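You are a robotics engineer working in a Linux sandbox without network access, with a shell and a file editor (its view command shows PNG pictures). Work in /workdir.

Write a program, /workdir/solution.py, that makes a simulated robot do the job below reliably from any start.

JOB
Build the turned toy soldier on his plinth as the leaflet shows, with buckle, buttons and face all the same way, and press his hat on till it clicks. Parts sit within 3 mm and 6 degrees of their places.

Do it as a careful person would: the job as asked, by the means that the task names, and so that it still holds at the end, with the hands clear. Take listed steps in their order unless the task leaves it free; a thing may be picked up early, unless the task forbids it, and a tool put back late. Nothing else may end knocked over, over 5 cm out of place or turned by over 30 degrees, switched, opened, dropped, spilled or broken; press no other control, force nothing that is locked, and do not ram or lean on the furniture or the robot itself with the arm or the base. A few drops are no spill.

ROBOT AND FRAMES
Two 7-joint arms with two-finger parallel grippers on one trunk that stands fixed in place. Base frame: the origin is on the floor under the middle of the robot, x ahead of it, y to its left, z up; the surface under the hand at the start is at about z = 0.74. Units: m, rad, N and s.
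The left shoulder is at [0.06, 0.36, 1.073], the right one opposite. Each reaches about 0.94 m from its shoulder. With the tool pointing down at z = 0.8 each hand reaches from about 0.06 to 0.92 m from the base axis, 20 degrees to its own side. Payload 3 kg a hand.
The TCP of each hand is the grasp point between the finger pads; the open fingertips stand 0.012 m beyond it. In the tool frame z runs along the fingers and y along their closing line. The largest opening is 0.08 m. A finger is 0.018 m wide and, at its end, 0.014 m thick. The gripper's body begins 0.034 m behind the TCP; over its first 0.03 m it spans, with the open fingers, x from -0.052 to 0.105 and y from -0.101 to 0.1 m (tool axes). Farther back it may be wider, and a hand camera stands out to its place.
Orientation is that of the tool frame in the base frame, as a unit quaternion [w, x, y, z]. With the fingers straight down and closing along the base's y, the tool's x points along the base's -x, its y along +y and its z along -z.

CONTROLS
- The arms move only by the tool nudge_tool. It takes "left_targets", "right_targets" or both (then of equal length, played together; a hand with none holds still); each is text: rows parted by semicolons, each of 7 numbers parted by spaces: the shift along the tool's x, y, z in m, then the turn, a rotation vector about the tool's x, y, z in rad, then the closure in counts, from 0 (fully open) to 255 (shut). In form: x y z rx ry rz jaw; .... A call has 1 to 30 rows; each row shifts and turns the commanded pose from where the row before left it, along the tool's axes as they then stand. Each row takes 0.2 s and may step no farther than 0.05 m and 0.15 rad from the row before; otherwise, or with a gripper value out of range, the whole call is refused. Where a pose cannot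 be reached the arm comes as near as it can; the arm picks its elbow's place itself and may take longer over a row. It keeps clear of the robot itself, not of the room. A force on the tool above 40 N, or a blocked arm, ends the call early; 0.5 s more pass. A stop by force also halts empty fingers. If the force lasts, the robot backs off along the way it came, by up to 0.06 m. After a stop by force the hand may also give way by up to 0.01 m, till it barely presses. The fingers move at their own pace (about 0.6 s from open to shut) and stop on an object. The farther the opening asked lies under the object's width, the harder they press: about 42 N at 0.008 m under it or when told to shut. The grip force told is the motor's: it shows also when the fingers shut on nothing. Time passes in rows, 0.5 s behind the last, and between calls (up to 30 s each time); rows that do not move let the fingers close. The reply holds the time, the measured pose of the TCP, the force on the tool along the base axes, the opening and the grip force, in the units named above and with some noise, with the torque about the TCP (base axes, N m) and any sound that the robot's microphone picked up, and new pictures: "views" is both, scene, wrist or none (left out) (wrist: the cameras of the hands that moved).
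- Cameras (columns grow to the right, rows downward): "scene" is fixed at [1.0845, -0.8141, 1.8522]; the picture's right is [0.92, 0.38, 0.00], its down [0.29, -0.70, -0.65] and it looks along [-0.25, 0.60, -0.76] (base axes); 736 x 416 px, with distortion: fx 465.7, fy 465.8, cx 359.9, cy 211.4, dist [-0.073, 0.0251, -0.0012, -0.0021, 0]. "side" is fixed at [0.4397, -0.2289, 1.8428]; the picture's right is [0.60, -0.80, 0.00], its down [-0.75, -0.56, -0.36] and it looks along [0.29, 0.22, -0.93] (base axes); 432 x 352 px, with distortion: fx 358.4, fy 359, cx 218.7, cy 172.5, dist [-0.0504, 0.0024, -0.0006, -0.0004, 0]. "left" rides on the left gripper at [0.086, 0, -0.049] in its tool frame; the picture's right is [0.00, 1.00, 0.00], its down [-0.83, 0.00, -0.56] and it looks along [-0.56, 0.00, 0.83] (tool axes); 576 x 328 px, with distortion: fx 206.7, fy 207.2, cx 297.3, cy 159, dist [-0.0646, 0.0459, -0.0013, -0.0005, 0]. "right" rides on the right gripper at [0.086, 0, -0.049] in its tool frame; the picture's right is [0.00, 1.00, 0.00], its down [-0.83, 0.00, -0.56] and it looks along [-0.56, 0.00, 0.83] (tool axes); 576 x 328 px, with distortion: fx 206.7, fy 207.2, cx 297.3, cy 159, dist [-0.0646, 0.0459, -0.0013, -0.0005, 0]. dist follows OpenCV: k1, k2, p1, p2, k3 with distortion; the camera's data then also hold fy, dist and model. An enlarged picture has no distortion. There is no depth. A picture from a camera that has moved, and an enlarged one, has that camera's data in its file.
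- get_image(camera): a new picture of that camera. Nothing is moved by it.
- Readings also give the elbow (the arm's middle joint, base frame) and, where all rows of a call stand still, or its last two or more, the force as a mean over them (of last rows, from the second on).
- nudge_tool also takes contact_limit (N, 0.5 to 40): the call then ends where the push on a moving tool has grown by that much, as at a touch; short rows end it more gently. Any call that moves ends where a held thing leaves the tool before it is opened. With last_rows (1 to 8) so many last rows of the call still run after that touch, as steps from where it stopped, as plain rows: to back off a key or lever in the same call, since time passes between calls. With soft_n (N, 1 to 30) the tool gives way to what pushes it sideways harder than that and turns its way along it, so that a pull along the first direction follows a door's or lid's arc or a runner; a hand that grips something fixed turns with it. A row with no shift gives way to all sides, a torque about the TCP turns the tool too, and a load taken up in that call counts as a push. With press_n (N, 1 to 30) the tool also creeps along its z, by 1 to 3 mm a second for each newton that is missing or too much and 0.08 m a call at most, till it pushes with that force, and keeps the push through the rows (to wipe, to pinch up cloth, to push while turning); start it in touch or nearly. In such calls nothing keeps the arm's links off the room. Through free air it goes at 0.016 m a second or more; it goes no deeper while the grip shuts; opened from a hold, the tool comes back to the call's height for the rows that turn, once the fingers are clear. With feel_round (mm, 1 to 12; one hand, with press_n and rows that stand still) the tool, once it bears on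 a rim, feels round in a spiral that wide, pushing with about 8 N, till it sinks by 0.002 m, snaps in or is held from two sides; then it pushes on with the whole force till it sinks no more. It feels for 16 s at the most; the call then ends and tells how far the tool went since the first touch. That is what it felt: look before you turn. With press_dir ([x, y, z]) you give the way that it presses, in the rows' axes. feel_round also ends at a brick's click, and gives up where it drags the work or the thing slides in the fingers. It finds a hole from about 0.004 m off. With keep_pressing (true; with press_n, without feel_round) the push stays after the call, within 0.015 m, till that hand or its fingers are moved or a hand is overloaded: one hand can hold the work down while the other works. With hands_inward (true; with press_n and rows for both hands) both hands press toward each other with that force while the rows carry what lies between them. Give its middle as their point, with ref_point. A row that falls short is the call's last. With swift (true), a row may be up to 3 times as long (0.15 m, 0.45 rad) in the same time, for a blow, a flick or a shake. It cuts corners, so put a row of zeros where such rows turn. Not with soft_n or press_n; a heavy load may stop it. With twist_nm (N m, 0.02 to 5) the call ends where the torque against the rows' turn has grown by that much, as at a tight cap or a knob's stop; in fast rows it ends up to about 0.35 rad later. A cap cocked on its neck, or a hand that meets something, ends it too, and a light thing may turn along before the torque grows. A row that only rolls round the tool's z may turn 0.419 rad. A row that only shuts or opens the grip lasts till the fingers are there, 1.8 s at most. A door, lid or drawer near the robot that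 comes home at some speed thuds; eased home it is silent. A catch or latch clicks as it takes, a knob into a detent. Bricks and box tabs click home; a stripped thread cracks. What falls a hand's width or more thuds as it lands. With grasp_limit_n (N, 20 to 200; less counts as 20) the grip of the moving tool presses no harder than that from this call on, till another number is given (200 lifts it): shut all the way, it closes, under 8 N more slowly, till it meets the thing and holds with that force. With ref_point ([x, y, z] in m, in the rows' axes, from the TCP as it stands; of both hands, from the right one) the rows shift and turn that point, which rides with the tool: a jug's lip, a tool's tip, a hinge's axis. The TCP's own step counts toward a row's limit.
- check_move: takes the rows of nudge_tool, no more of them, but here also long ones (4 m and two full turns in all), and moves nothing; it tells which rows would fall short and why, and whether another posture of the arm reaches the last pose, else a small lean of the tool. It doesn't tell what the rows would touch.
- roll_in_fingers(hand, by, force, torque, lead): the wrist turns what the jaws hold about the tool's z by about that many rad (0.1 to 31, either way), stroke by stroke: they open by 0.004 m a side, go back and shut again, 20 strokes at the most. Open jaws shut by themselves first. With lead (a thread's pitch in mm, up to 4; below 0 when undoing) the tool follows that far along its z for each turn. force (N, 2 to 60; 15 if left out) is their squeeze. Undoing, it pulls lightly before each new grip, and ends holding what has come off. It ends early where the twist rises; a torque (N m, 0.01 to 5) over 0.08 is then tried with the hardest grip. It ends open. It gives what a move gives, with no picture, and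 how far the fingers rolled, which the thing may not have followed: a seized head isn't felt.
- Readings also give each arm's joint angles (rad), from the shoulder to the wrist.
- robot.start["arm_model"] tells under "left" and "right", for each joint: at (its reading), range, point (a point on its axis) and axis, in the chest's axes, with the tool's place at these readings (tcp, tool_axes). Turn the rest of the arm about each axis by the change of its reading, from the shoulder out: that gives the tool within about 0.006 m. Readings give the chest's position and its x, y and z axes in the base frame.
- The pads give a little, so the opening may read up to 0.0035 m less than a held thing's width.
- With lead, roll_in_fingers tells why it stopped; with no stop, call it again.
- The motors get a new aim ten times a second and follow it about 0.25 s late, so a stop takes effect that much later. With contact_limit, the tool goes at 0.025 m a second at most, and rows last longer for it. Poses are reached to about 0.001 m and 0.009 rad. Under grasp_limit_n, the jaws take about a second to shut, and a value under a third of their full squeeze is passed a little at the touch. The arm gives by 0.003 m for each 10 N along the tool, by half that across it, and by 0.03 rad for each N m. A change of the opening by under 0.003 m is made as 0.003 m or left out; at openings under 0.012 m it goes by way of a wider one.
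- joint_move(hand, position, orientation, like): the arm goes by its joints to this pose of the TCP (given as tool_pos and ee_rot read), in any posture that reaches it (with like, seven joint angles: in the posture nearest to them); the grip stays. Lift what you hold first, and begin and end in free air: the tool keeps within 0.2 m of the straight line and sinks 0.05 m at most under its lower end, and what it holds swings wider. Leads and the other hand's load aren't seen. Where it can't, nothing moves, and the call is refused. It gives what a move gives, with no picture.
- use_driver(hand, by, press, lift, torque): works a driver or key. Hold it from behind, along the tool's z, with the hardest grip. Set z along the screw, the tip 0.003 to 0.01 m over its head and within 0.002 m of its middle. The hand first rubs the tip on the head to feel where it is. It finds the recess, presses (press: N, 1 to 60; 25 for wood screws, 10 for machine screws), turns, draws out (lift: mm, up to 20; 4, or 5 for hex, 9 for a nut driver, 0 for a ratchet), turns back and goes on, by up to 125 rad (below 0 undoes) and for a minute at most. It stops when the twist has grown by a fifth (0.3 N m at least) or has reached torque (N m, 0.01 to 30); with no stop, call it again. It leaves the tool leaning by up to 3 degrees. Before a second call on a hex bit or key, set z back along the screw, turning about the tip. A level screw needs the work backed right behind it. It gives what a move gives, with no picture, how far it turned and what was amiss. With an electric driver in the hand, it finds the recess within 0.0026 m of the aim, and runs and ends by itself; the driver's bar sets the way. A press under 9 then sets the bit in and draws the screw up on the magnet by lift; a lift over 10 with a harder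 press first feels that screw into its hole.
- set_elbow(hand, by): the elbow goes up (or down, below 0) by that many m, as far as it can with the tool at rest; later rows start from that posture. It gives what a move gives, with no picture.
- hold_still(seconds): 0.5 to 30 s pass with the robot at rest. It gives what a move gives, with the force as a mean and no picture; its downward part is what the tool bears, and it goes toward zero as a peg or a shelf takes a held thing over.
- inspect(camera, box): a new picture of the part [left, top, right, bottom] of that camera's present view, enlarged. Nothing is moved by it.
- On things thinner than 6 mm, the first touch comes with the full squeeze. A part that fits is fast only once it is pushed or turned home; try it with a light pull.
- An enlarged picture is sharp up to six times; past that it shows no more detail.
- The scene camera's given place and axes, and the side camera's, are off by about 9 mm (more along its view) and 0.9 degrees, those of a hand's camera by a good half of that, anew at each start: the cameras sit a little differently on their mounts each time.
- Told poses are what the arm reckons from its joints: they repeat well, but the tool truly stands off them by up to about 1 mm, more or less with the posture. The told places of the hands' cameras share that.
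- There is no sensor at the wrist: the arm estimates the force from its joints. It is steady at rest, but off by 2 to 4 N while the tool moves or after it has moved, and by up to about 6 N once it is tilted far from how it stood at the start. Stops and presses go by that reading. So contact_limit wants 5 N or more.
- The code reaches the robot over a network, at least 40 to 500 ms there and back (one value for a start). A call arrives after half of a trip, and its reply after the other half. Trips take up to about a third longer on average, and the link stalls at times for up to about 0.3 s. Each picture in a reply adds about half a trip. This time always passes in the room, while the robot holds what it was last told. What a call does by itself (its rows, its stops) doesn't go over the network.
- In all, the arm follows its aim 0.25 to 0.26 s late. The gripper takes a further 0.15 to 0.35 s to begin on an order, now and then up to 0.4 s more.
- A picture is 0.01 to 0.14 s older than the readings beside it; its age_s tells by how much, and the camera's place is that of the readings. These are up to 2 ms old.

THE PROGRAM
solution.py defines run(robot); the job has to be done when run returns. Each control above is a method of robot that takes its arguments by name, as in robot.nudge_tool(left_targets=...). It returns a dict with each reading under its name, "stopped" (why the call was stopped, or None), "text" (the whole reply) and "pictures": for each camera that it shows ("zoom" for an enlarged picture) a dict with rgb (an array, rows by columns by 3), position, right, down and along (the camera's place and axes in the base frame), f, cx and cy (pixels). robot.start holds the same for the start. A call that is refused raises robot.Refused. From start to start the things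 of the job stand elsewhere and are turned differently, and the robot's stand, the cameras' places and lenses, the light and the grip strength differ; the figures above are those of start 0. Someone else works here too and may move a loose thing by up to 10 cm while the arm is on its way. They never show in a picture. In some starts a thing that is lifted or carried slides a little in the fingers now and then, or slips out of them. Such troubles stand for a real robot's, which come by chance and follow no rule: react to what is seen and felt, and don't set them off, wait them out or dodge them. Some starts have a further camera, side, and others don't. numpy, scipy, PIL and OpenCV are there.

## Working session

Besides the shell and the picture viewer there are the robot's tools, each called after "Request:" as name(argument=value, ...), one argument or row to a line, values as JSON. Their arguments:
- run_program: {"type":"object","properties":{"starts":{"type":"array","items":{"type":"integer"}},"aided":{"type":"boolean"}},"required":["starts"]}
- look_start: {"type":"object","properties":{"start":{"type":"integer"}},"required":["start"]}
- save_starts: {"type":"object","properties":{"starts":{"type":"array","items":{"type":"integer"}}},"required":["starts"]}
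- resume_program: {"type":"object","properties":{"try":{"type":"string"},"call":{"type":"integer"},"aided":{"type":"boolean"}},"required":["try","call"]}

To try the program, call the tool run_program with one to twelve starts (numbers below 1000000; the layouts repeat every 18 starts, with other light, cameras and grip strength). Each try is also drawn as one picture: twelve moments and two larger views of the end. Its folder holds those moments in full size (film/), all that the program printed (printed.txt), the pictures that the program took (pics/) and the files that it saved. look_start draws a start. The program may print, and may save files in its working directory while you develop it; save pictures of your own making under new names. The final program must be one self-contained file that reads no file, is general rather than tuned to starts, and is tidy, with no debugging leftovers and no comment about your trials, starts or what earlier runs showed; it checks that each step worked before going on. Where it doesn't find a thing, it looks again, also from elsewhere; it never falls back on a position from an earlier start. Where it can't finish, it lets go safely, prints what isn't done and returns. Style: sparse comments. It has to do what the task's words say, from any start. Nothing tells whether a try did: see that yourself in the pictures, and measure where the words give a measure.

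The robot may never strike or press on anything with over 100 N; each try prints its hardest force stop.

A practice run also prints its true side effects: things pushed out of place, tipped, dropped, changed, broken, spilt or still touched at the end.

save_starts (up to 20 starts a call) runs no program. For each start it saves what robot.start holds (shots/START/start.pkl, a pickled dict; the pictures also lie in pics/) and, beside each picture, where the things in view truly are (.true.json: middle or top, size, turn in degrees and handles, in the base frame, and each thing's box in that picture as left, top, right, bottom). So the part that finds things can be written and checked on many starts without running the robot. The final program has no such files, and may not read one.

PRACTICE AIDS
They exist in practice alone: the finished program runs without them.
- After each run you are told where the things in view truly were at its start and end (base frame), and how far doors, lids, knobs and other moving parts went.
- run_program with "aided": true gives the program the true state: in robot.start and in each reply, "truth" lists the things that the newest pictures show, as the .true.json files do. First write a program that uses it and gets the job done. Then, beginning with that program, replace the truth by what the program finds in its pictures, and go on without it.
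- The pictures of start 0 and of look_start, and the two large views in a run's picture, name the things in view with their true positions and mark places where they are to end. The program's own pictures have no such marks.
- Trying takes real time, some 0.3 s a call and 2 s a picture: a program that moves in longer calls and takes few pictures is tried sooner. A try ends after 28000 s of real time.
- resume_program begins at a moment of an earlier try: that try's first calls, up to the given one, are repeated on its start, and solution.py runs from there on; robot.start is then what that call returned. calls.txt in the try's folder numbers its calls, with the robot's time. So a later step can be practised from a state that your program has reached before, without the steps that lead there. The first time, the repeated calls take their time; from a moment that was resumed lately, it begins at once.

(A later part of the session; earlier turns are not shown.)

```bash
cd /workdir; cat src/c_vision.py src/d_kin.py src/e1_room.py
```

```text
# ---------------------------------------------------------------- pictures

class View:
    """An undistorted picture, its camera's pose, and the things known to stand in the way."""

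    def __init__(self, rgb, f, centre, camera, blockers=(), wood=None, tool=None):
        self.rgb, self.f, self.centre, self.camera = rgb, f, np.array(centre), camera
        self.blockers, self.wood, self.tool = list(blockers), wood, tool
        self.smooth = cv2.GaussianBlur(rgb.astype(np.float32), (0, 0), 0.7)
        self.fields = {}

    def project(self, points):
        p = (points - self.camera[:3, 3]) @ self.camera[:3, :3]
        return self.centre + self.f * p[..., :2] / np.maximum(p[..., 2:], 1e-3)

    def scale(self, point):
        """Pixels for each metre at the point."""
        return self.f / max((point - self.camera[:3, 3]) @ self.camera[:3, 2], 0.02)

    def slopes(self, points, normal):
        """How fast each point's image moves along its normal as the point moves."""
        p = (points - self.camera[:3, 3]) @ self.camera[:3, :3]
        return self.f / p[:, 2:] * np.c_[normal, -(normal * p[:, :2]).sum(1) / p[:, 2]] @ self.camera[:3, :3].T

    def tints(self):
        r, g, b = np.moveaxis(np.log(cv2.GaussianBlur(self.smooth, (0, 0), 0.6) + 6), -1, 0)
        return np.dstack([b - r, r + b - 2 * g, (r + g + b) / 3])

    @cached_property
    def paints(self):
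        """For each paint and pixel: how likely that paint is, beside the likeliest."""
        tints = self.tints() - self.wood
        odds = np.array([(1 + (((tints - p[:3]) / p[3:]) ** 2).sum(2) / 8) ** -5 / p[3:].prod() ** 0.7 for p in PAINTS])
        return np.sqrt(odds / odds.max(0)).astype(np.float16)

    def edge_field(self, tolerance):
        """For eight directions: how clear an edge lies within so many pixels."""
        if tolerance not in self.fields:
            dx, dy = (cv2.Sobel(self.smooth, -1, k, 1 - k) / 8 for k in (1, 0))
            angles = np.arange(8) * np.pi / 8
            strength = np.array([contrast(dx * np.cos(a) + dy * np.sin(a), self.smooth) for a in angles], np.float32)
            clear = strength ** 2 / (1 + strength ** 2) * (strength > 0.9 * strength.max(0))
            disc = cv2.getStructuringElement(cv2.MORPH_ELLIPSE, (2 * tolerance + 1,) * 2)
            field = np.array([cv2.GaussianBlur(cv2.dilate(c, disc), (0, 0), 0.5 * tolerance) for c in clear])
            field[:, (0, -1)] = field[:, :, (0, -1)] = 0.3
            self.fields[tolerance] = field.astype(np.float16)
        return self.fields[tolerance]

    def inside(self, uv, margin=2):
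        h, w = self.rgb.shape[:2]
        return (uv[..., 0] > margin) & (uv[..., 0] < w - 1 - margin) & (uv[..., 1] > margin) & (uv[..., 1] < h - 1 - margin)


def contrast(change, colour):
    """A change of colour, measured by the faintest that counts as an edge."""
    grey = change.mean(-1)
    return np.sqrt(grey ** 2 + 2 * ((change - grey[..., None]) ** 2).sum(-1)) / (0.03 * colour.mean(-1) + 1.5)


def sample(image, uv):
    uv = uv.astype(np.float32)
    return cv2.remap(image, uv[..., 0], uv[..., 1], cv2.INTER_LINEAR, borderMode=cv2.BORDER_REPLICATE)


def hidden(points, eye, shape, T, margin):
    """Which points the shape at T hides from the eye."""
    back = inv(T)
    points, eye = apply(back, points), apply(back, eye)
    way = unit(eye - points)
    along = ((shape.middle - points) * way).sum(1)
    room = (shape.size + 0.002) ** 2 - ((shape.middle - points) ** 2).sum(1) + along ** 2
    half = np.sqrt(np.maximum(room, 0))
    live = np.flatnonzero((room > 0) & (along + half > 0))
    t, end = np.maximum(along - half, 0.8 * MM), along + half
    out = np.zeros(len(points), bool)
    for _ in range(40):
        if not len(live):
            break
        d = shape.distance(points[live] + way[live] * t[live, None])
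        out[live[d < margin]] = True
        t[live] += np.maximum(0.8 * d, 0.3 * MM + 0.08 * np.minimum(t[live], 0.015))
        live = live[(d >= margin) & (t[live] < end[live])]
    return out


def visible(view, shape, T, points, margin=0.6 * MM):
    world, eye = apply(T, points), view.camera[:3, 3]
    keep = np.flatnonzero(view.inside(view.project(world)))
    for other, at, gap in [(shape, T, -0.12 * MM)] + [(s, at, margin) for s, at in view.blockers]:
        keep = keep[~hidden(world[keep], eye, other, at, gap)]
    return keep


def outline(view, shape, T, count=400):
    """Points on the edges that the view should show: place, direction and weight."""
    e = shape.edges
    to_eye = unit(apply(inv(T), view.camera[:3, 3]) - (e[:, :3] + e[:, 3:6]) / 2)
    a, b = (e[:, 6:9] * to_eye).sum(1), (e[:, 9:12] * to_eye).sum(1)
    weight = np.where(a * b < 0, 1.0, e[:, 12] * (a > 0))
    k = np.flatnonzero(weight)
    length = np.linalg.norm(np.cross(e[k, 3:6] - e[k, :3], to_eye[k]), axis=1)
    total = np.cumsum(length)
    at = (np.arange(count) + 0.5) / count * total[-1]
    i = np.searchsorted(total, at)
    k, s = k[i], ((total[i] - at) / length[i])[:, None]
    points = e[k, :3] * s + e[k, 3:6] * (1 - s)
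    keep = visible(view, shape, T, points)
    return points[keep], unit(e[k, 3:6] - e[k, :3])[keep], weight[k][keep]


def across(view, T, points, ways):
    world = apply(T, points)
    uv = view.project(world)
    t = unit(view.project(world + 1e-4 * ways @ T[:3, :3].T) - uv)
    return uv, np.c_[-t[:, 1], t[:, 0]]


def find_edges(view, uv, normal, reach):
    """The offset along each normal to the likeliest edge, and how clear that edge is."""
    step = 0.5 if reach < 6 else 1.0
    s = np.arange(-np.ceil(reach / step) - 2, np.ceil(reach / step) + 3) * step
    line = uv[:, None] + s[None, :, None] * normal[:, None]
    side = normal[:, None, ::-1] * [1.2, -1.2]
    colour = (sample(view.smooth, line - side) + sample(view.smooth, line) + sample(view.smooth, line + side)) / 3
    change = (colour[:, 2:] - colour[:, :-2]) / (2 * step)
    g = contrast(change, np.zeros(3))
    mid, strength = g[:, 1:-1], contrast(change[:, 1:-1], colour[:, 2:-2])
    clear = strength ** 2 / (1 + strength ** 2)
    peak = (mid >= g[:, :-2]) & (mid > g[:, 2:])
    score = peak * clear * strength ** 0.25 * np.exp(-(s[2:-2] / reach) ** 2)
    rows, k = np.arange(len(uv)), score.argmax(1)
    lo, top, hi = g[rows, k], g[rows, k + 1], g[rows, k + 2]
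    offset = s[k + 2] + step * np.clip((lo - hi) / (2 * np.minimum(lo - 2 * top + hi, -1e-6)), -1, 1)
    return offset, clear[rows, k] * peak[rows, k]


def pick_out(layers, layer, uv):
    u, v = np.moveaxis(np.round(uv).astype(int), -1, 0)
    return layers[layer, v.clip(0, layers.shape[1] - 1), u.clip(0, layers.shape[2] - 1)]


def edge_match(shapes, T, views, shifts, tolerance, count=90):
    """How well the outline agrees with the pictures' edges after each of the shifts."""
    found, wanted = np.zeros(len(shifts)), 1e-9
    for shape, view in zip(shapes, views):
        points, ways, weight = outline(view, shape, T, count)
        if len(points):
            normal = across(view, T, points, ways)[1]
            layer = np.round(np.arctan2(normal[:, 1], normal[:, 0]) * 8 / np.pi).astype(int) % 8
            field = view.edge_field(max(1, round(tolerance * view.scale(apply(T, shape.middle)))))
            found += pick_out(field, layer, view.project(apply(T, points) + shifts[:, None])) @ weight
            wanted += weight.sum()
    return found / wanted


def paint_match(shape, T, views, shifts=np.zeros((1, 3)), count=70):
    """How well the paints agree with the pictures' colours; small patches count for more than their size."""
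    found, wanted = np.zeros(len(shifts)), 1e-9
    spots, paint = shape.spots, shape.spots[:, 7].astype(int)
    for view in views:
        facing = (spots[:, 3:6] * unit(apply(inv(T), view.camera[:3, 3]) - spots[:, :3])).sum(1)
        area = spots[:, 6] * facing * (facing > 0.25)
        total = np.cumsum(area / (np.bincount(paint, area)[paint] + 2e-5) ** 0.4)
        k = np.searchsorted(total, (np.arange(count) + 0.5) / count * total[-1])
        k = k[visible(view, shape, T, spots[k, :3])]
        found += pick_out(view.paints, paint[k], view.project(apply(T, spots[k, :3]) + shifts[:, None])).sum(1, float)
        wanted += len(k)
    return found / wanted


def lattice(extent, step):
    axes = [np.arange(-(n := int(e / s + 0.5)), n + 1) * s for e, s in zip(extent, np.broadcast_to(step, 3))]
    return np.stack(np.meshgrid(*axes), -1).reshape(-1, 3)


def fit(shapes, T, views, doubt, reaches, slack=0.2 * MM, axes=np.eye(3), expected=None):
    """Lays the outline on the edges in the views. Gives the pose and the share of the outline found.

    The doubt is that of the expected place and turn along the axes; each view may be off by the slack."""
    expected, middle = T if expected is None else expected, shapes[0].middle
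    frame = np.kron(np.eye(2), axes)
    firmness = frame @ np.diag(np.asarray(doubt, float) ** -2) @ frame.T
    nudges, share = np.zeros((len(views), 3)), 0.0
    for reach in reaches:
        seen, found, wanted = [], 0.0, 1e-9
        for k, (shape, view) in enumerate(zip(shapes, views)):
            at, scale = shifted(T, nudges[k]), view.scale(apply(T, middle))
            points, ways, weight = outline(view, shape, at, 300)
            if len(points) > 10:
                uv, normal = across(view, at, points, ways)
                offset, clear = find_edges(view, uv, normal, max(reach * scale, 1.5))
                noise = np.hypot(0.4, 0.05 * MM * scale)
                seen.append((k, points, uv + offset[:, None] * normal, normal, 0.15 * weight * clear / noise ** 2,
                             max(reach * scale / 3, noise)))
                found += (weight * clear) @ (abs(offset) < max(1.0, 0.2 * MM * scale))
                wanted += weight.sum()
        share = found / wanted
        for _ in range(4):
            pivot = apply(T, middle)
            H = np.eye(6 + nudges.size) / slack ** 2
            H[:6, :6] = firmness
            b = H @ np.r_[apply(expected, middle) - pivot, rotvec(expected[:3, :3] @ T[:3, :3].T), -nudges.ravel()]
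            for k, points, target, normal, weight, spread_px in seen:
                world = apply(T, points)
                miss = ((target - views[k].project(world + nudges[k])) * normal).sum(1)
                g = views[k].slopes(world, normal)
                J, w = np.c_[g, np.cross(world - pivot, g), g], weight / (1 + (miss / spread_px) ** 2) ** 2
                rows = np.r_[:6, 6 + 3 * k:9 + 3 * k]
                H[np.ix_(rows, rows)] += J.T @ (J * w[:, None])
                b[rows] += J.T @ (w * miss)
            x = np.linalg.solve(H, b)
            T = pose(pivot + x[:3], rot(x[3:6])) @ pose(-pivot) @ T
            nudges += x[6:].reshape(-1, 3)
    return T, share


class FingerLines:
    middle, size = np.zeros(3), 0.0

    def __init__(self, width):
        ends = np.concatenate([(FINGER_EDGES + np.tile([0, width / 2, 0], 2)) * np.tile([1, s, 1], 2) for s in SIDES])
        self.edges = np.c_[ends, np.tile([*-MOUNT[:3, 2], *-MOUNT[:3, 2], 1], (len(ends), 1))]

    def distance(self, points):
        return np.ones(len(points))


def true_mount(views, widths):
    """Where the camera truly sits on the hand, from views of the fingers at several openings."""
    views = [View(v.rgb, v.f, v.centre, np.eye(4)) for v in views]
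    lines, told = [FingerLines(w) for w in widths], inv(MOUNT)
    shifts = lattice((0.015, 0.015, 0.028), (0.0013, 0.0013, 0.002))
    T = shifted(told, shifts[edge_match(lines, told, views, shifts, 0.8 * MM).argmax()])
    T, share = fit(lines, T, views, [0.02] * 3 + [0.015] * 3, np.array([2, 1.5, 1, 0.6, 0.4, 0.3, 0.3]) * MM, 0.02 * MM)
    return inv(T), share
# ---------------------------------------------------------------- the arms' geometry

class Chain:
    """One arm's joints. All methods take many postures at once."""

    def __init__(self, model, chest):
        self.at = np.array(model["at"])
        self.low, self.high = np.array(model["range"]).T
        self.points = apply(chest, model["point"])
        self.axes = unit(np.array(model["axis"]) @ chest[:3, :3].T)
        self.tool = chest @ pose(model["tcp"], squared(np.array(model["tool_axes"]).T))
        self.shoulder = self.points[0]
        self.skews = np.cross(np.eye(3), self.axes[:, None])

    def forward(self, q):
        """The tool's pose, and each joint's point and axis."""
        turn = q - self.at
        R, p = np.tile(np.eye(3), (len(q), 1, 1)), np.zeros((len(q), 3))
        points, axes = [], []
        for k, K in enumerate(self.skews):
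            points.append(p + R @ self.points[k])
            axes.append(R @ self.axes[k])
            s, c = np.sin(turn[:, k, None, None]), np.cos(turn[:, k, None, None])
            R = R @ (np.eye(3) + s * K + (1 - c) * (K @ K))
            p = points[-1] - R @ self.points[k]
        T = np.tile(np.eye(4), (len(q), 1, 1))
        T[:, :3, :3], T[:, :3, 3] = R @ self.tool[:3, :3], p + R @ self.tool[:3, 3]
        return T, np.stack(points, 1), np.stack(axes, 1)

    def solve(self, targets, q, rounds=30):
        """Postures near q that reach the targets, and whether they do."""
        low, high = self.low + 0.07, self.high - 0.07
        low[3] = ELBOW_STRAIGHTEST
        q = np.clip(q, low, high)
        scale = np.array([1, 1, 1, 0.2, 0.2, 0.2])
        for k in range(rounds + 1):
            T, points, axes = self.forward(q)
            miss = np.c_[targets[..., :3, 3] - T[:, :3, 3],
                         rotvec(targets[..., :3, :3] @ T[:, :3, :3].transpose(0, 2, 1))] * scale
            reached = np.linalg.norm(miss, axis=1) < 0.3 * MM
            if k == rounds or reached.all():
                return q, reached
            J = np.dstack([np.cross(axes, T[:, None, :3, 3] - points), axes]) * scale
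            damping = (2e-5 + 0.05 * (miss ** 2).sum(1))[:, None, None] * np.eye(6)
            for _ in range(2):
                step = (J @ np.linalg.solve(J.transpose(0, 2, 1) @ J + damping, miss[..., None]))[..., 0]
                J = J * ~(((q <= low) & (step < 0)) | ((q >= high) & (step > 0)))[..., None]
            q = np.clip(q + np.clip(step, -0.5, 0.5), low, high)
# ---------------------------------------------------------------- what is in the way

@dataclass(eq=False)
class Thing:
    kind: str
    T: np.ndarray
    score: float = 1.0
    built: bool = False
    berth: float = 0.004

    @property
    def shape(self):
        return SHAPES[self.kind]

    @property
    def middle(self):
        return apply(self.T, self.shape.middle)


def finger_solids(width):
    w = width / 2 / MM
    return [box((-x, min(s * (w + a), s * (w + b)), z0), (x, max(s * (w + a), s * (w + b)), z1), paint)
            for s in (1, -1)
            for x, a, b, z0, z1, paint in ((9, 0, 14, -9, 12, BLACK), (10, 5, 21, -19, -9, STEEL),
                                           (10.5, 10, 26, -35, -19, STEEL))]


def skin(solids, step):
    """Points all over the surfaces of boxes."""
    out = []
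    for s in solids:
        low, high = np.r_[-s.core, s.z[0]], np.r_[s.core, s.z[-1]]
        g = np.stack(np.meshgrid(*(np.linspace(a, b, int((b - a) / step) + 2) for a, b in zip(low, high))), -1)
        g = g.reshape(-1, 3)
        out.append(apply(s.frame, g[((g == low) | (g == high)).any(1)]))
    return np.concatenate(out)


PALM = [box((-21, -102, -60), (21, 102, -34), STEEL), box((-32, -100, -105), (32, 100, -60), STEEL),
        box((-52, -17, -85), (-21, 17, -45), BLACK), box((30, -7, -92), (80, 7, -66), BLACK),
        Solid([(0.01, -13, BLACK), (0.01, 13, BLACK)], (90, 0, -60), (13, 14), 4, rot_y(-34 * DEG))]
PALM_POINTS = {True: skin(PALM, 0.012), False: skin(PALM, 0.05)}
PALM_SHAPE, PALM_LOW, PALM_HIGH = Shape(PALM), PALM_POINTS[False].min(0) - 0.02, PALM_POINTS[False].max(0) + 0.02
FINGER_POINTS = {True: skin(finger_solids(1e-6), 0.005), False: skin(finger_solids(1e-6), 1)}


def finger_points(width, dense=True):
    p = FINGER_POINTS[dense]
    return p + np.sign(p[:, 1:2]) * [0, width / 2, 0]


@lru_cache(None)
def fingers_shape(width_mm):
    return Shape(finger_solids(width_mm * MM))


def spread(poses, points):
    return points @ poses[:, :3, :3].transpose(0, 2, 1) + poses[:, None, :3, 3]


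class Room:
    def __init__(self):
        self.things = []
        self.top, self.wall = None, 0.49

    def gap(self, points, skip=(), far=0.03):
        """Each point's distance from the nearest obstacle, up to far."""
        p = points.reshape(-1, 3)
        table = np.hypot(np.maximum(TABLE_FRONT - p[:, 0], 0), np.maximum(p[:, 2] - TABLE, 0))
        gap = np.where(table > 0, table, p[:, 2] - TABLE)
        gap = np.minimum(np.minimum(gap, self.wall - p[:, 1]), far)
        for thing in self.things:
            if thing not in skip:
                near = np.flatnonzero(((p - thing.middle) ** 2).sum(1) < (thing.shape.size + far) ** 2)
                if len(near):
                    d = thing.shape.distance(apply(inv(thing.T), p[near]))
                    gap[near] = np.minimum(gap[near], d - thing.berth)
        return gap.reshape(points.shape[:-1])

    def palm_gap(self, tools, skip):
        """For tool poses close to one another, how far the gripper's body and its camera stay clear."""
        gap = self.gap(spread(tools, PALM_POINTS[False]), skip, far=0.012).min(1)
        middle = tools[:, :3, 3].mean(0) - 0.06 * tools[0, :3, 2]
        for thing in self.things:
            if thing not in skip and np.linalg.norm(thing.middle - middle) < thing.shape.size + 0.18:
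                points = apply(thing.T, thing.shape.corners)
                points = points[np.linalg.norm(points - middle, axis=1) < 0.18]
                local = (points - tools[:, None, :3, 3]) @ tools[:, :3, :3]
                rows, _ = near = np.nonzero(((local > PALM_LOW) & (local < PALM_HIGH)).all(2))
                np.minimum.at(gap, rows, PALM_SHAPE.distance(local[near]) - thing.berth)
        return gap


def arm_balls(chain, q):
    """Balls (middle, radius) that fill the arm from the elbow on; the last three fill the hand."""
    T, p, axes = chain.forward(q)
    elbow, wrist = p[:, 3], p[:, 5]
    balls = [(elbow + s * 0.05 * axes[:, 3], 0.068) for s in SIDES]
    balls += [(elbow + s * (wrist - elbow), 0.075) for s in (0.25, 0.5, 0.75)]
    balls += [(wrist + s * 0.065 * axes[:, 5], 0.06) for s in (1, 0, -1)]
    balls += [(T[:, :3] @ (x, y, -z, 1), r) for x, y, z, r in (
        (0, 0, 0.135, 0.06), (0, 0, 0.2, 0.055), (0, 0, 0.26, 0.055), (0, 0.06, 0.05, 0.075), (0, -0.06, 0.05, 0.075),
        (0.06, 0, 0.05, 0.075))]
    return np.stack([np.c_[middle, np.full(len(q), r)] for middle, r in balls], 1), T
```

```bash
cd /workdir; cat src/f_hand.py src/g_plan.py
```

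```text
# ---------------------------------------------------------------- one arm, its hand and its camera

class Trouble(Exception):
    """A step did not work out and may be tried anew."""


class Hand:
    def __init__(self, robot, name, room):
        self.robot, self.name, self.room = robot, name, room
        start = robot.start
        self.chain = Chain(start["arm_model"][name], pose(start["chest position"], np.array(start["chest axes"]).T))
        self.side = 1 if name == "left" else -1
        self.lens = start["pictures"][name]
        self.mount, self.wood, self.offset = MOUNT, None, np.zeros(3)
        self.jaw, self.load, self.parked = 0, None, False
        self.partner = np.zeros((0, 4))
        self.rng = np.random.default_rng(0)
        self.note(start)
        self.aim = self.tcp

    def note(self, reply):
        w, x, y, z = reply[self.name + "_ee_rot"]
        self.told = pose(reply[self.name + "_tool_pos"], Rotation.from_quat([x, y, z, w]).as_matrix())
        self.q = np.array(reply[self.name + "_joint angles"])
        self.width = reply[self.name + "_width"]
        self.force = np.array(reply[self.name + "_wrist_force"])
        self.text, self.settled, self.parked = reply["text"], False, False
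        return reply["stopped"]

    @property
    def tcp(self):
        """The tool's pose as the camera's readings have it."""
        return shifted(self.told, self.offset)

    # ---- straight moves

    def glide(self, *goals, step=0.02, **options):
        """Moves straight through the goals; returns why it was stopped, if it was."""
        rows, at = [], self.aim
        for goal in goals:
            turn = rotvec(at[:3, :3].T @ goal[:3, :3])
            shift = goal[:3, 3] - at[:3, 3]
            n = max(1, int(np.ceil(max(np.linalg.norm(shift) / step, np.linalg.norm(turn) / 0.08))))
            for _ in range(n):
                rows.append(np.r_[at[:3, :3].T @ shift / n, turn / n])
                at = at @ pose(rows[-1][:3], rot(rows[-1][3:]))
        for k in range(0, len(rows), 30):
            text = "; ".join(" ".join(f"{v:.6f}" for v in row) + f" {self.jaw}" for row in rows[k:k + 30])
            stopped = self.note(self.robot.nudge_tool(**{self.name + "_targets": text}, **options))
            if stopped:
                self.aim = self.tcp
                return stopped
        self.aim = at
        return None

    def move(self, *goals, **options):
        stopped = self.glide(*goals, **options)
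        if stopped:
            raise Trouble(stopped)

    def home_in(self, goal, point=np.zeros(3)):
        """Moves on till the point of the tool truly stands where the goal has it."""
        self.move(goal, step=0.008)
        for _ in range(4):
            miss = apply(goal, point) - apply(self.tcp, point)
            if np.linalg.norm(miss) < 0.3 * MM or np.linalg.norm(miss) > 0.005:
                break
            self.move(shifted(self.aim, miss))

    def open_to(self, width, **options):
        self.jaw = int(np.clip(round(255 * (1 - width / WIDEST)), 0, 255))
        return self.glide(self.aim, **options)

    def settle(self):
        if not self.settled:
            self.note(self.robot.hold_still(seconds=0.5))
            self.settled = True

    # ---- moves by the joints

    def postures(self, targets, tries=10, travel=0.15):
        """The best clear posture for each target, and its cost (infinite if there is none)."""
        chain, n = self.chain, len(targets)
        seeds = np.tile(self.q, (n, tries, 1))
        seeds[:, 1:] = self.rng.uniform((-0.9, 0, -1.2, 1.0, -2.6, 0, -3.4), (0.9, 1, 1.2, 2.2, 2.6, 1.3, 1.8),
                                        (n, tries - 1, 7))
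        seeds[:, 1:4, :6] = (0.3, 0.6, 0.0, 1.6, 0.0, 0.8)
        seeds[:, 1:4, 6] = (0.5, -1.3, -3.0)
        q, reached = chain.solve(np.repeat(targets, tries, 0), seeds.reshape(-1, 7))
        cost = np.full(len(q), np.inf)
        if reached.any():
            cost[reached] = self.posture_cost(q[reached]) + travel * np.abs(q[reached] - self.q).max(1)
        q, cost = q.reshape(n, tries, 7), cost.reshape(n, tries)
        best = cost.argmin(1)
        return q[np.arange(n), best], cost[np.arange(n), best]

    def arm_gap(self, q):
        """How far the arm's links stay from the room and from the parked arm, and the tool's poses."""
        balls, T = arm_balls(self.chain, q)
        gap = (self.room.gap(balls[:, :-3, :3], far=0.15) - balls[:, :-3, 3]).min(1)
        apart = np.linalg.norm(balls[:, :, None, :3] - self.partner[:, :3], axis=-1) - balls[:, :, None, 3] - self.partner[:, 3]
        return np.minimum(gap, apart.min((1, 2), initial=1.0)), T

    def posture_cost(self, q):
        gap = self.arm_gap(q)[0]
        room = np.minimum(q - self.chain.low, self.chain.high - q)
        cost = (np.maximum(0.35 - room, 0) ** 2).sum(1) * 12 + 3 * np.maximum(0.95 - q[:, 3], 0) ** 2
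        cost += 0.25 * q[:, 2] ** 2 + 0.05 * q[:, 4] ** 2 + 20 * np.maximum(0.05 - gap, 0)
        return np.where(gap > 0.008, cost, np.inf)

    def body(self, dense=True):
        points = [PALM_POINTS[dense], finger_points(self.width, dense)]
        if self.load:
            points.append(apply(self.load.T, self.load.shape.spots[::5 if dense else 30, :3]))
        return np.concatenate(points)

    def way_clear(self, a, b):
        """Whether the way between two postures is clear, or at least no tighter than near its ends."""
        travelled = np.linspace(0, np.abs(b - a).max(), int(np.abs(b - a).max() / 0.04) + 2)
        arm, T = self.arm_gap(np.linspace(a, b, len(travelled)))
        for dense in (False, True):
            gap = np.minimum(arm + 0.01, self.room.gap(spread(T, self.body(dense))).min(1))
            wanted = np.minimum(gap[0] + 0.05 * travelled, gap[-1] + 0.05 * travelled[::-1]) - 0.002
            if (gap < np.minimum(wanted, 0.022) - (0 if dense else 0.02)).any():
                return False
        return True

    def route(self, goal):
        """Postures to pass through on a clear way to the goal posture."""
        if self.way_clear(self.q, goal):
            return [goal]
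        ends = np.array([self.q, goal])
        frames = self.chain.forward(ends)[0]
        for rise, back in itertools.product((0.04, 0.08, 0.14, 0.2, 0.28), (0.0, 0.5, 1.0)):
            raised = frames.copy()
            raised[:, :3, 3] += rise * (UP + back * unit((self.chain.shoulder - frames[:, :3, 3]) * [1, 1, 0]))
            (a, b), reached = self.chain.solve(raised, ends)
            reached &= self.free(np.array([a, b]))
            for way, possible in (([a], reached[0]), ([b], reached[1]), ([a, b], reached.all())):
                stops = [self.q, *way, goal]
                if possible and all(self.way_clear(u, v) for u, v in zip(stops, stops[1:])):
                    return stops[1:]
        vias = ends.mean(0) + self.rng.normal(0, 0.4, (200, 7)) - (0, 0.4, 0, 0, 0, 0, 0)
        vias = np.clip(vias, self.chain.low + 0.1, self.chain.high - 0.1)
        for via in vias[self.free(vias)]:
            if self.way_clear(self.q, via) and self.way_clear(via, goal):
                return [via, goal]
        raise Trouble(f"no clear way for the {self.name} arm")

    def free(self, q):
        arm, T = self.arm_gap(q)
        return (arm > 0.01) & (self.room.gap(spread(T, self.body())).min(1) > 0.012)

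    def travel(self, target, near=None):
        q, reached = (None, [False]) if near is None else self.chain.solve(target[None], near[None])
        if not reached[0]:
            q, cost = self.postures(target[None], 24)
            if np.isinf(cost[0]):
                raise Trouble(f"out of the {self.name} arm's reach")
        stops = [self.q]
        for stop in self.route(q[0]):
            stops.extend(np.linspace(stops[-1], stop, int(np.abs(stop - stops[-1]).max() / 1.6) + 2)[1:])
        frames = self.chain.forward(np.array(stops))[0]
        frames[-1] = target
        for stop, frame in zip(stops[1:], frames[1:]):
            x, y, z, w = Rotation.from_matrix(frame[:3, :3]).as_quat().tolist()
            try:
                reply = self.robot.joint_move(hand=self.name, position=(frame[:3, 3] - self.offset).tolist(),
                                              orientation=[w, x, y, z], like=stop.tolist())
            except self.robot.Refused as refusal:
                raise Trouble(f"move refused: {refusal}") from None
            stopped = self.note(reply)
            self.aim = self.tcp if stopped else frame
            if stopped:
                raise Trouble(stopped)

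    def park(self):
        if not self.parked:
            self.travel(pose((0.37, 0.34 * self.side, 1.07), DOWN))
            self.parked = True

    # ---- pictures

    def pixel(self, point):
        """Where a point lies in the camera's whole picture, and how far off it is."""
        x, y, z = apply(inv(self.tcp @ self.mount), point)
        r2 = min((x * x + y * y) / z ** 2, 1.5)
        gain = (1 + self.lens["dist"][0] * r2 + self.lens["dist"][1] * r2 ** 2) * self.lens["f"] / z
        return np.array([self.lens["cx"] + gain * x, self.lens["cy"] + gain * y]), z

    def snap(self, point, radius, skip=()):
        """An enlarged picture of the ball of that radius round the point."""
        self.settle()
        centre, depth = self.pixel(point)
        size = np.array(self.lens["rgb"].shape[1::-1]) - 1
        half = size / 2 / np.clip(size[1] / 2 / (self.lens["f"] * radius / max(depth, 0.02)), 1, 6)
        centre = np.clip(centre, half, size - half)
        return self.picture([*(centre - half), *(centre + half)], skip)

    def picture(self, window=None, skip=()):
        self.settle()
        window = window or [0, 0, *(np.array(self.lens["rgb"].shape[1::-1]) - 1)]
        shot = self.robot.inspect(camera=self.name, box=[int(round(v)) for v in window])["pictures"]["zoom"]
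        tool = pose(shot["position"], squared(np.c_[shot["right"], shot["down"], shot["along"]])) @ inv(MOUNT)
        self.aim = shifted(self.aim, tool[:3, 3] - self.tcp[:3, 3])
        self.offset = tool[:3, 3] - self.told[:3, 3]
        blockers = [(fingers_shape(round(self.width / MM)), tool)]
        blockers += [(t.shape, t.T) for t in self.room.things if t not in skip and t.kind not in FLAT]
        blockers += [(RACK, t.T) for t in self.room.things if t.kind == "head board"]
        if self.load and self.load not in skip:
            blockers.append((self.load.shape, tool @ self.load.T))
        return View(shot["rgb"], shot["f"], (shot["cx"], shot["cy"]), tool @ self.mount, blockers, self.wood, tool)

    def viewpoint(self, point, distance, yaw, lean):
        """The tool's pose for a look at the point along a line that leans from the vertical."""
        R = rot_z(yaw) @ rot_y(CAMERA_PITCH - lean) @ DOWN
        sight = rot_z(yaw) @ [np.sin(lean), 0, -np.cos(lean)]
        return pose(point - distance * sight - R @ self.mount[:3, 3], R)

    def look_at(self, thing, earlier, leans=(12, 35, 52)):
        """Goes where the thing shows well and from a new side, and takes a picture of it."""
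        point, size = thing.middle, thing.shape.size
        tools = np.array([self.viewpoint(point, distance + size, yaw * DEG, lean * DEG) for distance in (0.135, 0.19)
                          for lean in leans for yaw in range(0, 360, 30)])
        eyes = (tools @ self.mount)[:, :3, 3]
        q, cost = self.postures(tools, 5)
        cost += 8 * np.linalg.norm(eyes - point, axis=1) + 2 * abs(unit(eyes - point)[:, 2] - 0.78)
        if earlier:
            apart = np.arccos(np.clip(unit(eyes - point) @ unit(np.array([v.camera[:3, 3] for v in earlier]) - point).T, -1, 1))
            cost += 3 * np.maximum(1.1 - apart.min(1), 0)
        probes = apply(thing.T, thing.shape.corners[::len(thing.shape.corners) // 20])
        for k in np.argsort(cost)[:20]:
            covered = [hidden(probes, eyes[k], RACK if t.kind == "head board" else t.shape, t.T, 0.0)
                       for t in self.room.things if t is not thing and t.kind != "body board" and not (t.built and thing.built)]
            cost[k] += 4 * np.any(covered, axis=0).mean() - 100 if self.free(q[k][None])[0] else np.inf
        if cost.min() > 0:
            raise Trouble(f"no place to look at the {thing.kind} from")
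        self.travel(tools[cost.argmin()], q[cost.argmin()])
        return self.snap(point, size + 0.012, [thing])
# ---------------------------------------------------------------- choosing a grip

@dataclass
class Grips:
    """Tool poses in the part's frame, by turn and by place on the pads, and how poor a hold each is."""
    poses: np.ndarray
    cost: np.ndarray
    width: float
    opening: float


@lru_cache(None)
def side_grips(kind, band=0, rough=False):
    """A rough grip may press on buckle, buttons or nose; it will do to shift a part, but not to build it in."""
    low, high, width = KINDS[kind].bands[band]
    fold = KINDS[kind].fold
    sides = [a for a in range(0, 360 // fold, 15) if fold == 2 or rough or abs(a % 180 - 90) <= 30] if fold else [0]
    steepest = 150 if rough or not fold else 70
    middles = np.array([(x, 0, z) for x in (-5, -2.5, 0, 2.5, 5) for z in np.arange(3, 11.1)])
    line = np.linspace(low - high, high - low, 21)[:, None] / 2
    poses, costs = [], []
    for side, pitch in itertools.product(sides, range(-steepest, steepest + 1, 10)):
        R = rot_z(side * DEG) @ rot_y(pitch * DEG) @ DOWN
        p = middles[:, None] + line * R[2]
        held = ((abs(p[..., 0]) < 7.5) & (p[..., 2] > -5) & (p[..., 2] < 10.5)).mean(1) * (high - low)
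        poses.append([pose(((low + high) / 2 * UP - R @ m) * MM, R) for m in middles])
        cost = 1.2 * (1 - held / (high - low)) + 0.03 * np.hypot(middles[:, 0], middles[:, 2] - 3)
        cost += (0.15 * (pitch * DEG) ** 2 if not rough else 0) + (fold == 1 and abs(side % 180 - 90) > 30)
        cost[(held < min(4.0, 0.9 * (high - low))) | (middles[:, 0] != 0) & (pitch == 0)] = np.inf
        costs.append(cost)
    return Grips(np.array(poses), np.array(costs), width * MM, (width + (10 if fold == 1 else 7)) * MM)


def end_grips(kind):
    length = SHAPES[kind].height
    depths = (5, 7, 8, 9, 10) if kind == "arm" else (3, 6, 9, 11, 13)
    middles = np.array([(x, 0, z) for x in (-7, -6, -5, -4, -2, 0, 2, 4, 5, 6, 7) for z in depths]) * MM
    poses = [[pose(length / 2 * UP - R @ m, R) for m in middles] for R in (rot_x(np.pi / 2), rot_x(-np.pi / 2))]
    cost = 150 * np.maximum(abs(middles[:, 0]) + 0.003, middles[:, 2])
    return Grips(np.array(poses), np.tile(cost, (2, 1)), length, min(length + 0.008, WIDEST))


def spins(kind, T, steps=24):
    """All poses that the part's symmetry makes the same as T."""
    return [T @ pose(R=rot_z(a)) for a in np.linspace(0, 2 * np.pi, KINDS[kind].fold or steps, endpoint=False)]


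def turned_about(T, pivot, R):
    return pose(pivot, R) @ pose(-pivot) @ T


def backed(T, by):
    return T @ pose((0, 0, -by))


class Site:
    """The cost of each grip on a thing in any of several poses, worked out closely only on demand."""

    def __init__(self, hand, thing, grips, poses, cost, opening, rise, taking):
        self.hand, self.thing, self.opening, self.rise, self.taking = hand, thing, opening, rise, taking
        self.tools = np.array(poses) @ grips.poses[:, :, None]
        self.cost = cost + np.zeros(self.tools.shape[:3])
        lowest = (self.tools[..., 2, :3] @ finger_points(opening, dense=False).T).min(-1) + self.tools[..., 2, 3]
        self.cost[(self.tools[..., 2, 2] > 0.2) | (lowest < TABLE + CLEARANCE)] = np.inf
        turn, which = np.nonzero(np.isfinite(self.cost).any(1))
        tools = self.tools[turn, np.where(np.isfinite(self.cost), lowest, 0)[turn, :, which].argmax(1), which]
        clear = hand.room.gap(spread(tools, PALM_POINTS[False]), [thing], far=0.001).min(1) > -0.002
        tools[:, :3, 3] += 0.005 * unit(hand.chain.shoulder - tools[:, :3, 3])
        self.q, reach = np.zeros((*self.cost.shape[::2], 7)), np.full(len(tools), np.inf)
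        if clear.any():
            self.q[turn[clear], which[clear]], reach[clear] = hand.postures(tools[clear], 5, travel=0.03)
        self.cost[turn, :, which] += reach[:, None]
        self.tight, self.stage = np.zeros(self.cost.shape), np.zeros(self.cost.shape, int)

    def total(self):
        return self.cost + self.tight + 0.05 * (2 - self.stage)

    def refine(self, index):
        """First the hand in all grips of that turn at once, then this grip with its ways in and out."""
        if self.stage[index] == 0:
            index = (index[0], np.flatnonzero(np.isfinite(self.cost[index[0], :, index[2]])), index[2])
            gap = self.gaps(self.tools[index])
            gap *= self.hand.chain.solve(self.tools[index], np.tile(self.q[index[::2]], (len(gap), 1)), 12)[1]
        else:
            tool = self.tools[index]
            raised = np.array([shifted(tool, s * self.rise * UP) for s in (0.15, 0.4, 0.7, 1)])
            gap = min(self.gaps(np.array([backed(tool, d) for d in (0, 0.008, 0.018, 0.032, 0.05)])).min(),
                      self.gaps(raised, carrying=True).min())
            gap *= self.hand.chain.solve(np.array([backed(tool, 0.05), raised[-1]]), np.tile(self.q[index[::2]], (2, 1)))[1].all()
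        self.tight[index] = np.where(gap > CLEARANCE, 0.5 * (1 - gap / 0.008) ** 2, np.inf)
        self.stage[index] += 1

    def gaps(self, tools, carrying=False):
        room, thing = self.hand.room, self.thing
        fingers, own = spread(tools, finger_points(self.opening)), self.taking and not carrying
        gap = np.minimum(room.gap(fingers, [thing], far=0.008).min(1), room.palm_gap(tools, [] if own else [thing]) - 0.002)
        return np.where(thing.shape.distance(apply(inv(thing.T), fingers)).min(1) > CLEARANCE, gap, 0) if own else gap


@dataclass
class Plan:
    hand: Hand
    cost: float
    grips: Grips
    opening: float
    take: np.ndarray  # the tool in the frame of the thing as it lies
    grip: np.ndarray  # the tool in the frame of the thing once it is held
    end: np.ndarray
    postures: list
    rough: bool


def plan_move(hand, thing, grips, ends, extra, rise, held=None, opening=None):
    """The best grip that takes the thing and leaves it in one of the end poses, or None.

    The closing fingers may first turn the thing into the pose that it is held in."""
    starts, opening = spins(thing.kind, thing.T if held is None else held, 72 if opening else 24), opening or grips.opening
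    take = Site(hand, thing, grips, starts, grips.cost[..., None], opening, 0.03, True)
    while np.isfinite(take.total().min()) and take.stage.flat[take.total().argmin()] < 2:
        take.refine(np.unravel_index(take.total().argmin(), take.cost.shape))
    if np.isinf(take.total().min()):
        return None
    possible = np.where(np.isfinite(take.total()).any(2), 0, np.inf)
    sites = [take, Site(hand, thing, grips, ends, possible[..., None] + extra, grips.opening, rise, False)]
    for _ in range(3000):
        costs = [site.total() for site in sites]
        total = costs[0].min(2) + costs[1].min(2)
        if np.isinf(total.min()):
            break
        g = np.unravel_index(total.argmin(), total.shape)
        picks = [(*g, cost[g].argmin()) for cost in costs]
        stages = [site.stage[index] for site, index in zip(sites, picks)]
        if min(stages) == 2:
            return Plan(hand, total[g], grips, opening, inv(thing.T) @ take.tools[picks[0]], grips.poses[g],
                        ends[picks[1][2]], [site.q[index[::2]] for site, index in zip(sites, picks)], held is not None)
        sites[np.argmin(stages)].refine(picks[np.argmin(stages)])
    return None


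def plan_step(hand, thing, step, seat):
    drops = (0.001, 0.006, 0.012) if step.depth > 40 else (0.001,)
    ends = [shifted(T, drop * UP) for drop in drops for T in spins(step.kind, seat)]
    extra = np.array([40 * (T[2, 3] - seat[2, 3]) for T in ends])
    return plan_move(hand, thing, side_grips(step.kind), ends, extra, step.depth * MM + 0.015)


def free_spots(room, thing, hands):
    """Level places that lie well clear of everything else, within easy reach of all these hands."""
    size, ring = thing.shape.size, np.linspace(0, 2 * np.pi, 16, endpoint=False)
    ring = np.c_[np.cos(ring), np.sin(ring), 0 * ring] * (size + 0.006) + 0.002 * UP
    spots = np.concatenate([plan_grid(z, 0.015).reshape(-1, 3) for z in (TABLE, TABLE + 0.009)])
    spots = spots[(abs(room.gap(spots[:, None] + ring, [thing]) - 0.002) < 0.001).all(1) & (within(room.top, spots) > size + 0.015)]
    apart = np.min([np.linalg.norm((spots - t.middle)[:, :2], axis=1) - t.shape.size - 0.05 * t.built
                    for t in room.things if t is not thing and t.kind in KINDS], axis=0) - size
    apart = np.minimum(apart, room.gap(spots + 0.03 * UP, [thing], far=0.021) * 4 - 0.014)
    cost = 25 * np.maximum(0.07 - apart, 0) + 8 * np.maximum(spots[:, 1] + 0.2 - room.wall, 0)
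    cost += sum(8 * abs(np.linalg.norm((spots - hand.chain.shoulder)[:, :2], axis=1) - 0.62) for hand in hands)
    cost += 2 * np.linalg.norm(spots - thing.middle, axis=1) + 20 * np.maximum(0.07 - within(room.top, spots), 0)
    cost[apart < 0.015] = np.inf
    for _ in range(3):
        if np.isfinite(cost.min()):
            spot = spots[cost.argmin()]
            cost[np.linalg.norm(spots - spot, axis=1) < 0.07] = np.inf
            yield spot


def handy_poses(thing, spot, builder):
    """Poses at the spot, with their costs: upright, or else lying with the top toward the builder's shoulder."""
    kind, poses, costs = KINDS[thing.kind], [], []
    if 0 in kind.tilts:
        front = heading(spot - builder.chain.shoulder) + np.pi / 2
        for yaw in np.arange(-180, 180, 45 if kind.fold else 15) * DEG:
            poses.append(pose(spot, rot_z(front + yaw)))
            costs.append(0.3 * np.sin(yaw) ** 2 * (kind.fold == 1))
    if thing.T[2, 2] < 0.7:
        for tilt in [t for t in kind.tilts + kind.fallen if 70 < t < 100]:
            for yaw in np.arange(-180, 180, 30) * DEG:
                R = rot_z(heading(spot - builder.chain.shoulder) - np.pi / 2 + yaw) @ rot_x(tilt * DEG)
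                for roll in np.arange(0, 360, 90 if kind.fold else 15) * DEG:
                    poses.append(resting(thing.shape, R @ rot_z(roll), spot, spot[2]))
                    costs.append(1 + 0.6 * yaw ** 2)
    return [shifted(T, (0.001 if T[2, 2] > 0.7 else 0.003) * UP) for T in poses], np.array(costs)


def rough_holds(room, thing):
    """Ways to take the thing, the plainest first: grips, the pose it turns into as the fingers shut, the opening."""
    kind = KINDS[thing.kind]
    families = [side_grips(thing.kind, band, True) for band in range(len(kind.bands))]
    yield from ((grips, thing.T, grips.opening) for grips in families)
    if abs(thing.T[2, 2]) < 0.5 and not kind.fold:
        if thing.kind in ("arm", "boot", "leg"):
            axis, grips = thing.T[:3, 2], end_grips(thing.kind)
            yield grips, thing.T, grips.opening
            if abs(axis[2]) < 0.13:
                yield grips, turned_about(thing.T, thing.T[:3, 3], swing(axis, axis * (1, 1, 0))), grips.opening
        for leeway, skew in itertools.product((0.002, 0.012), (15, -15, 30, -30, 45, -45, 58, -58)):
            for grips, (low, high, _) in zip(families, kind.bands):
                pivot = apply(thing.T, (low + high) / 2 * MM * UP)
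                turned_by = [turned_about(thing.T, pivot, rot_z(s * skew * DEG)) for s in (0.5, 1)]
                opening = grips.width / np.cos(skew * DEG) + 0.022 * abs(np.tan(skew * DEG)) + 0.007
                if opening < WIDEST and room.gap(spread(np.array(turned_by), thing.shape.spots[:, :3]), [thing]).min() > -leeway:
                    yield grips, turned_by[1], opening


def plan_shift(hand, thing, builder):
    """A move to a free place where the builder can take the thing well."""
    places = [handy_poses(thing, spot, builder) for spot in free_spots(hand.room, thing, {hand, builder})]
    for grips, held, opening in rough_holds(hand.room, thing):
        for ends, extra in places:
            plan = plan_move(hand, thing, grips, ends, extra, 0.03, held, opening)
            if plan:
                return plan
    return None


def centred(lying, grip):
    """How a part will sit in the tool once the fingers have shut on its sides: midway and square to them."""
    axis, point = lying[:3, 2], apply(lying, grip[2, 3] * UP)
    return shifted(turned_about(lying, point, swing(axis, axis * (1, 0, 1))), (0, -point[1], 0))


def side_views(hand, tool, point):
    """Two poses of the tool, a little higher and turned alike, from which the point shows well and from two sides."""
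    shifts = lattice((0.06, 0.06, 0.015), 0.03) + 0.03 * UP
    tools = np.array([shifted(tool, shift) for shift in shifts])
    probes = point + lattice((0.016, 0.016, 0), 0.016) - 0.004 * UP
    blockers = [(fingers_shape(round(hand.width / MM)), np.eye(4)), (hand.load.shape, hand.load.T)]
    worth = hand.chain.solve(tools, np.tile(hand.q, (len(tools), 1)), 10)[1].astype(float)
    worth *= hand.room.gap(spread(tools, hand.body())).min(1) > 0.012
    for k in np.flatnonzero(worth):
        local = apply(inv(tools[k]), probes)
        seen = apply(inv(hand.mount), local)
        shown = (abs(seen[:, :2]) < seen[:, 2:] * (1.0, 0.62)).all(1)
        for shape, T in blockers:
            shown &= ~hidden(local, hand.mount[:3, 3], shape, T, 1 * MM)
        worth[k] = (0.02 + shown.mean()) / seen[:, 2].mean()
    sights = unit((tools @ hand.mount)[:, :3, 3] - point)
    pairs = np.outer(worth, worth) * np.minimum(np.linalg.norm(sights[:, None] - sights, axis=-1) + 0.01, 0.7)
    if not pairs.any():
        return [tool]
    return tools[list(np.unravel_index(pairs.argmax(), pairs.shape))]
```

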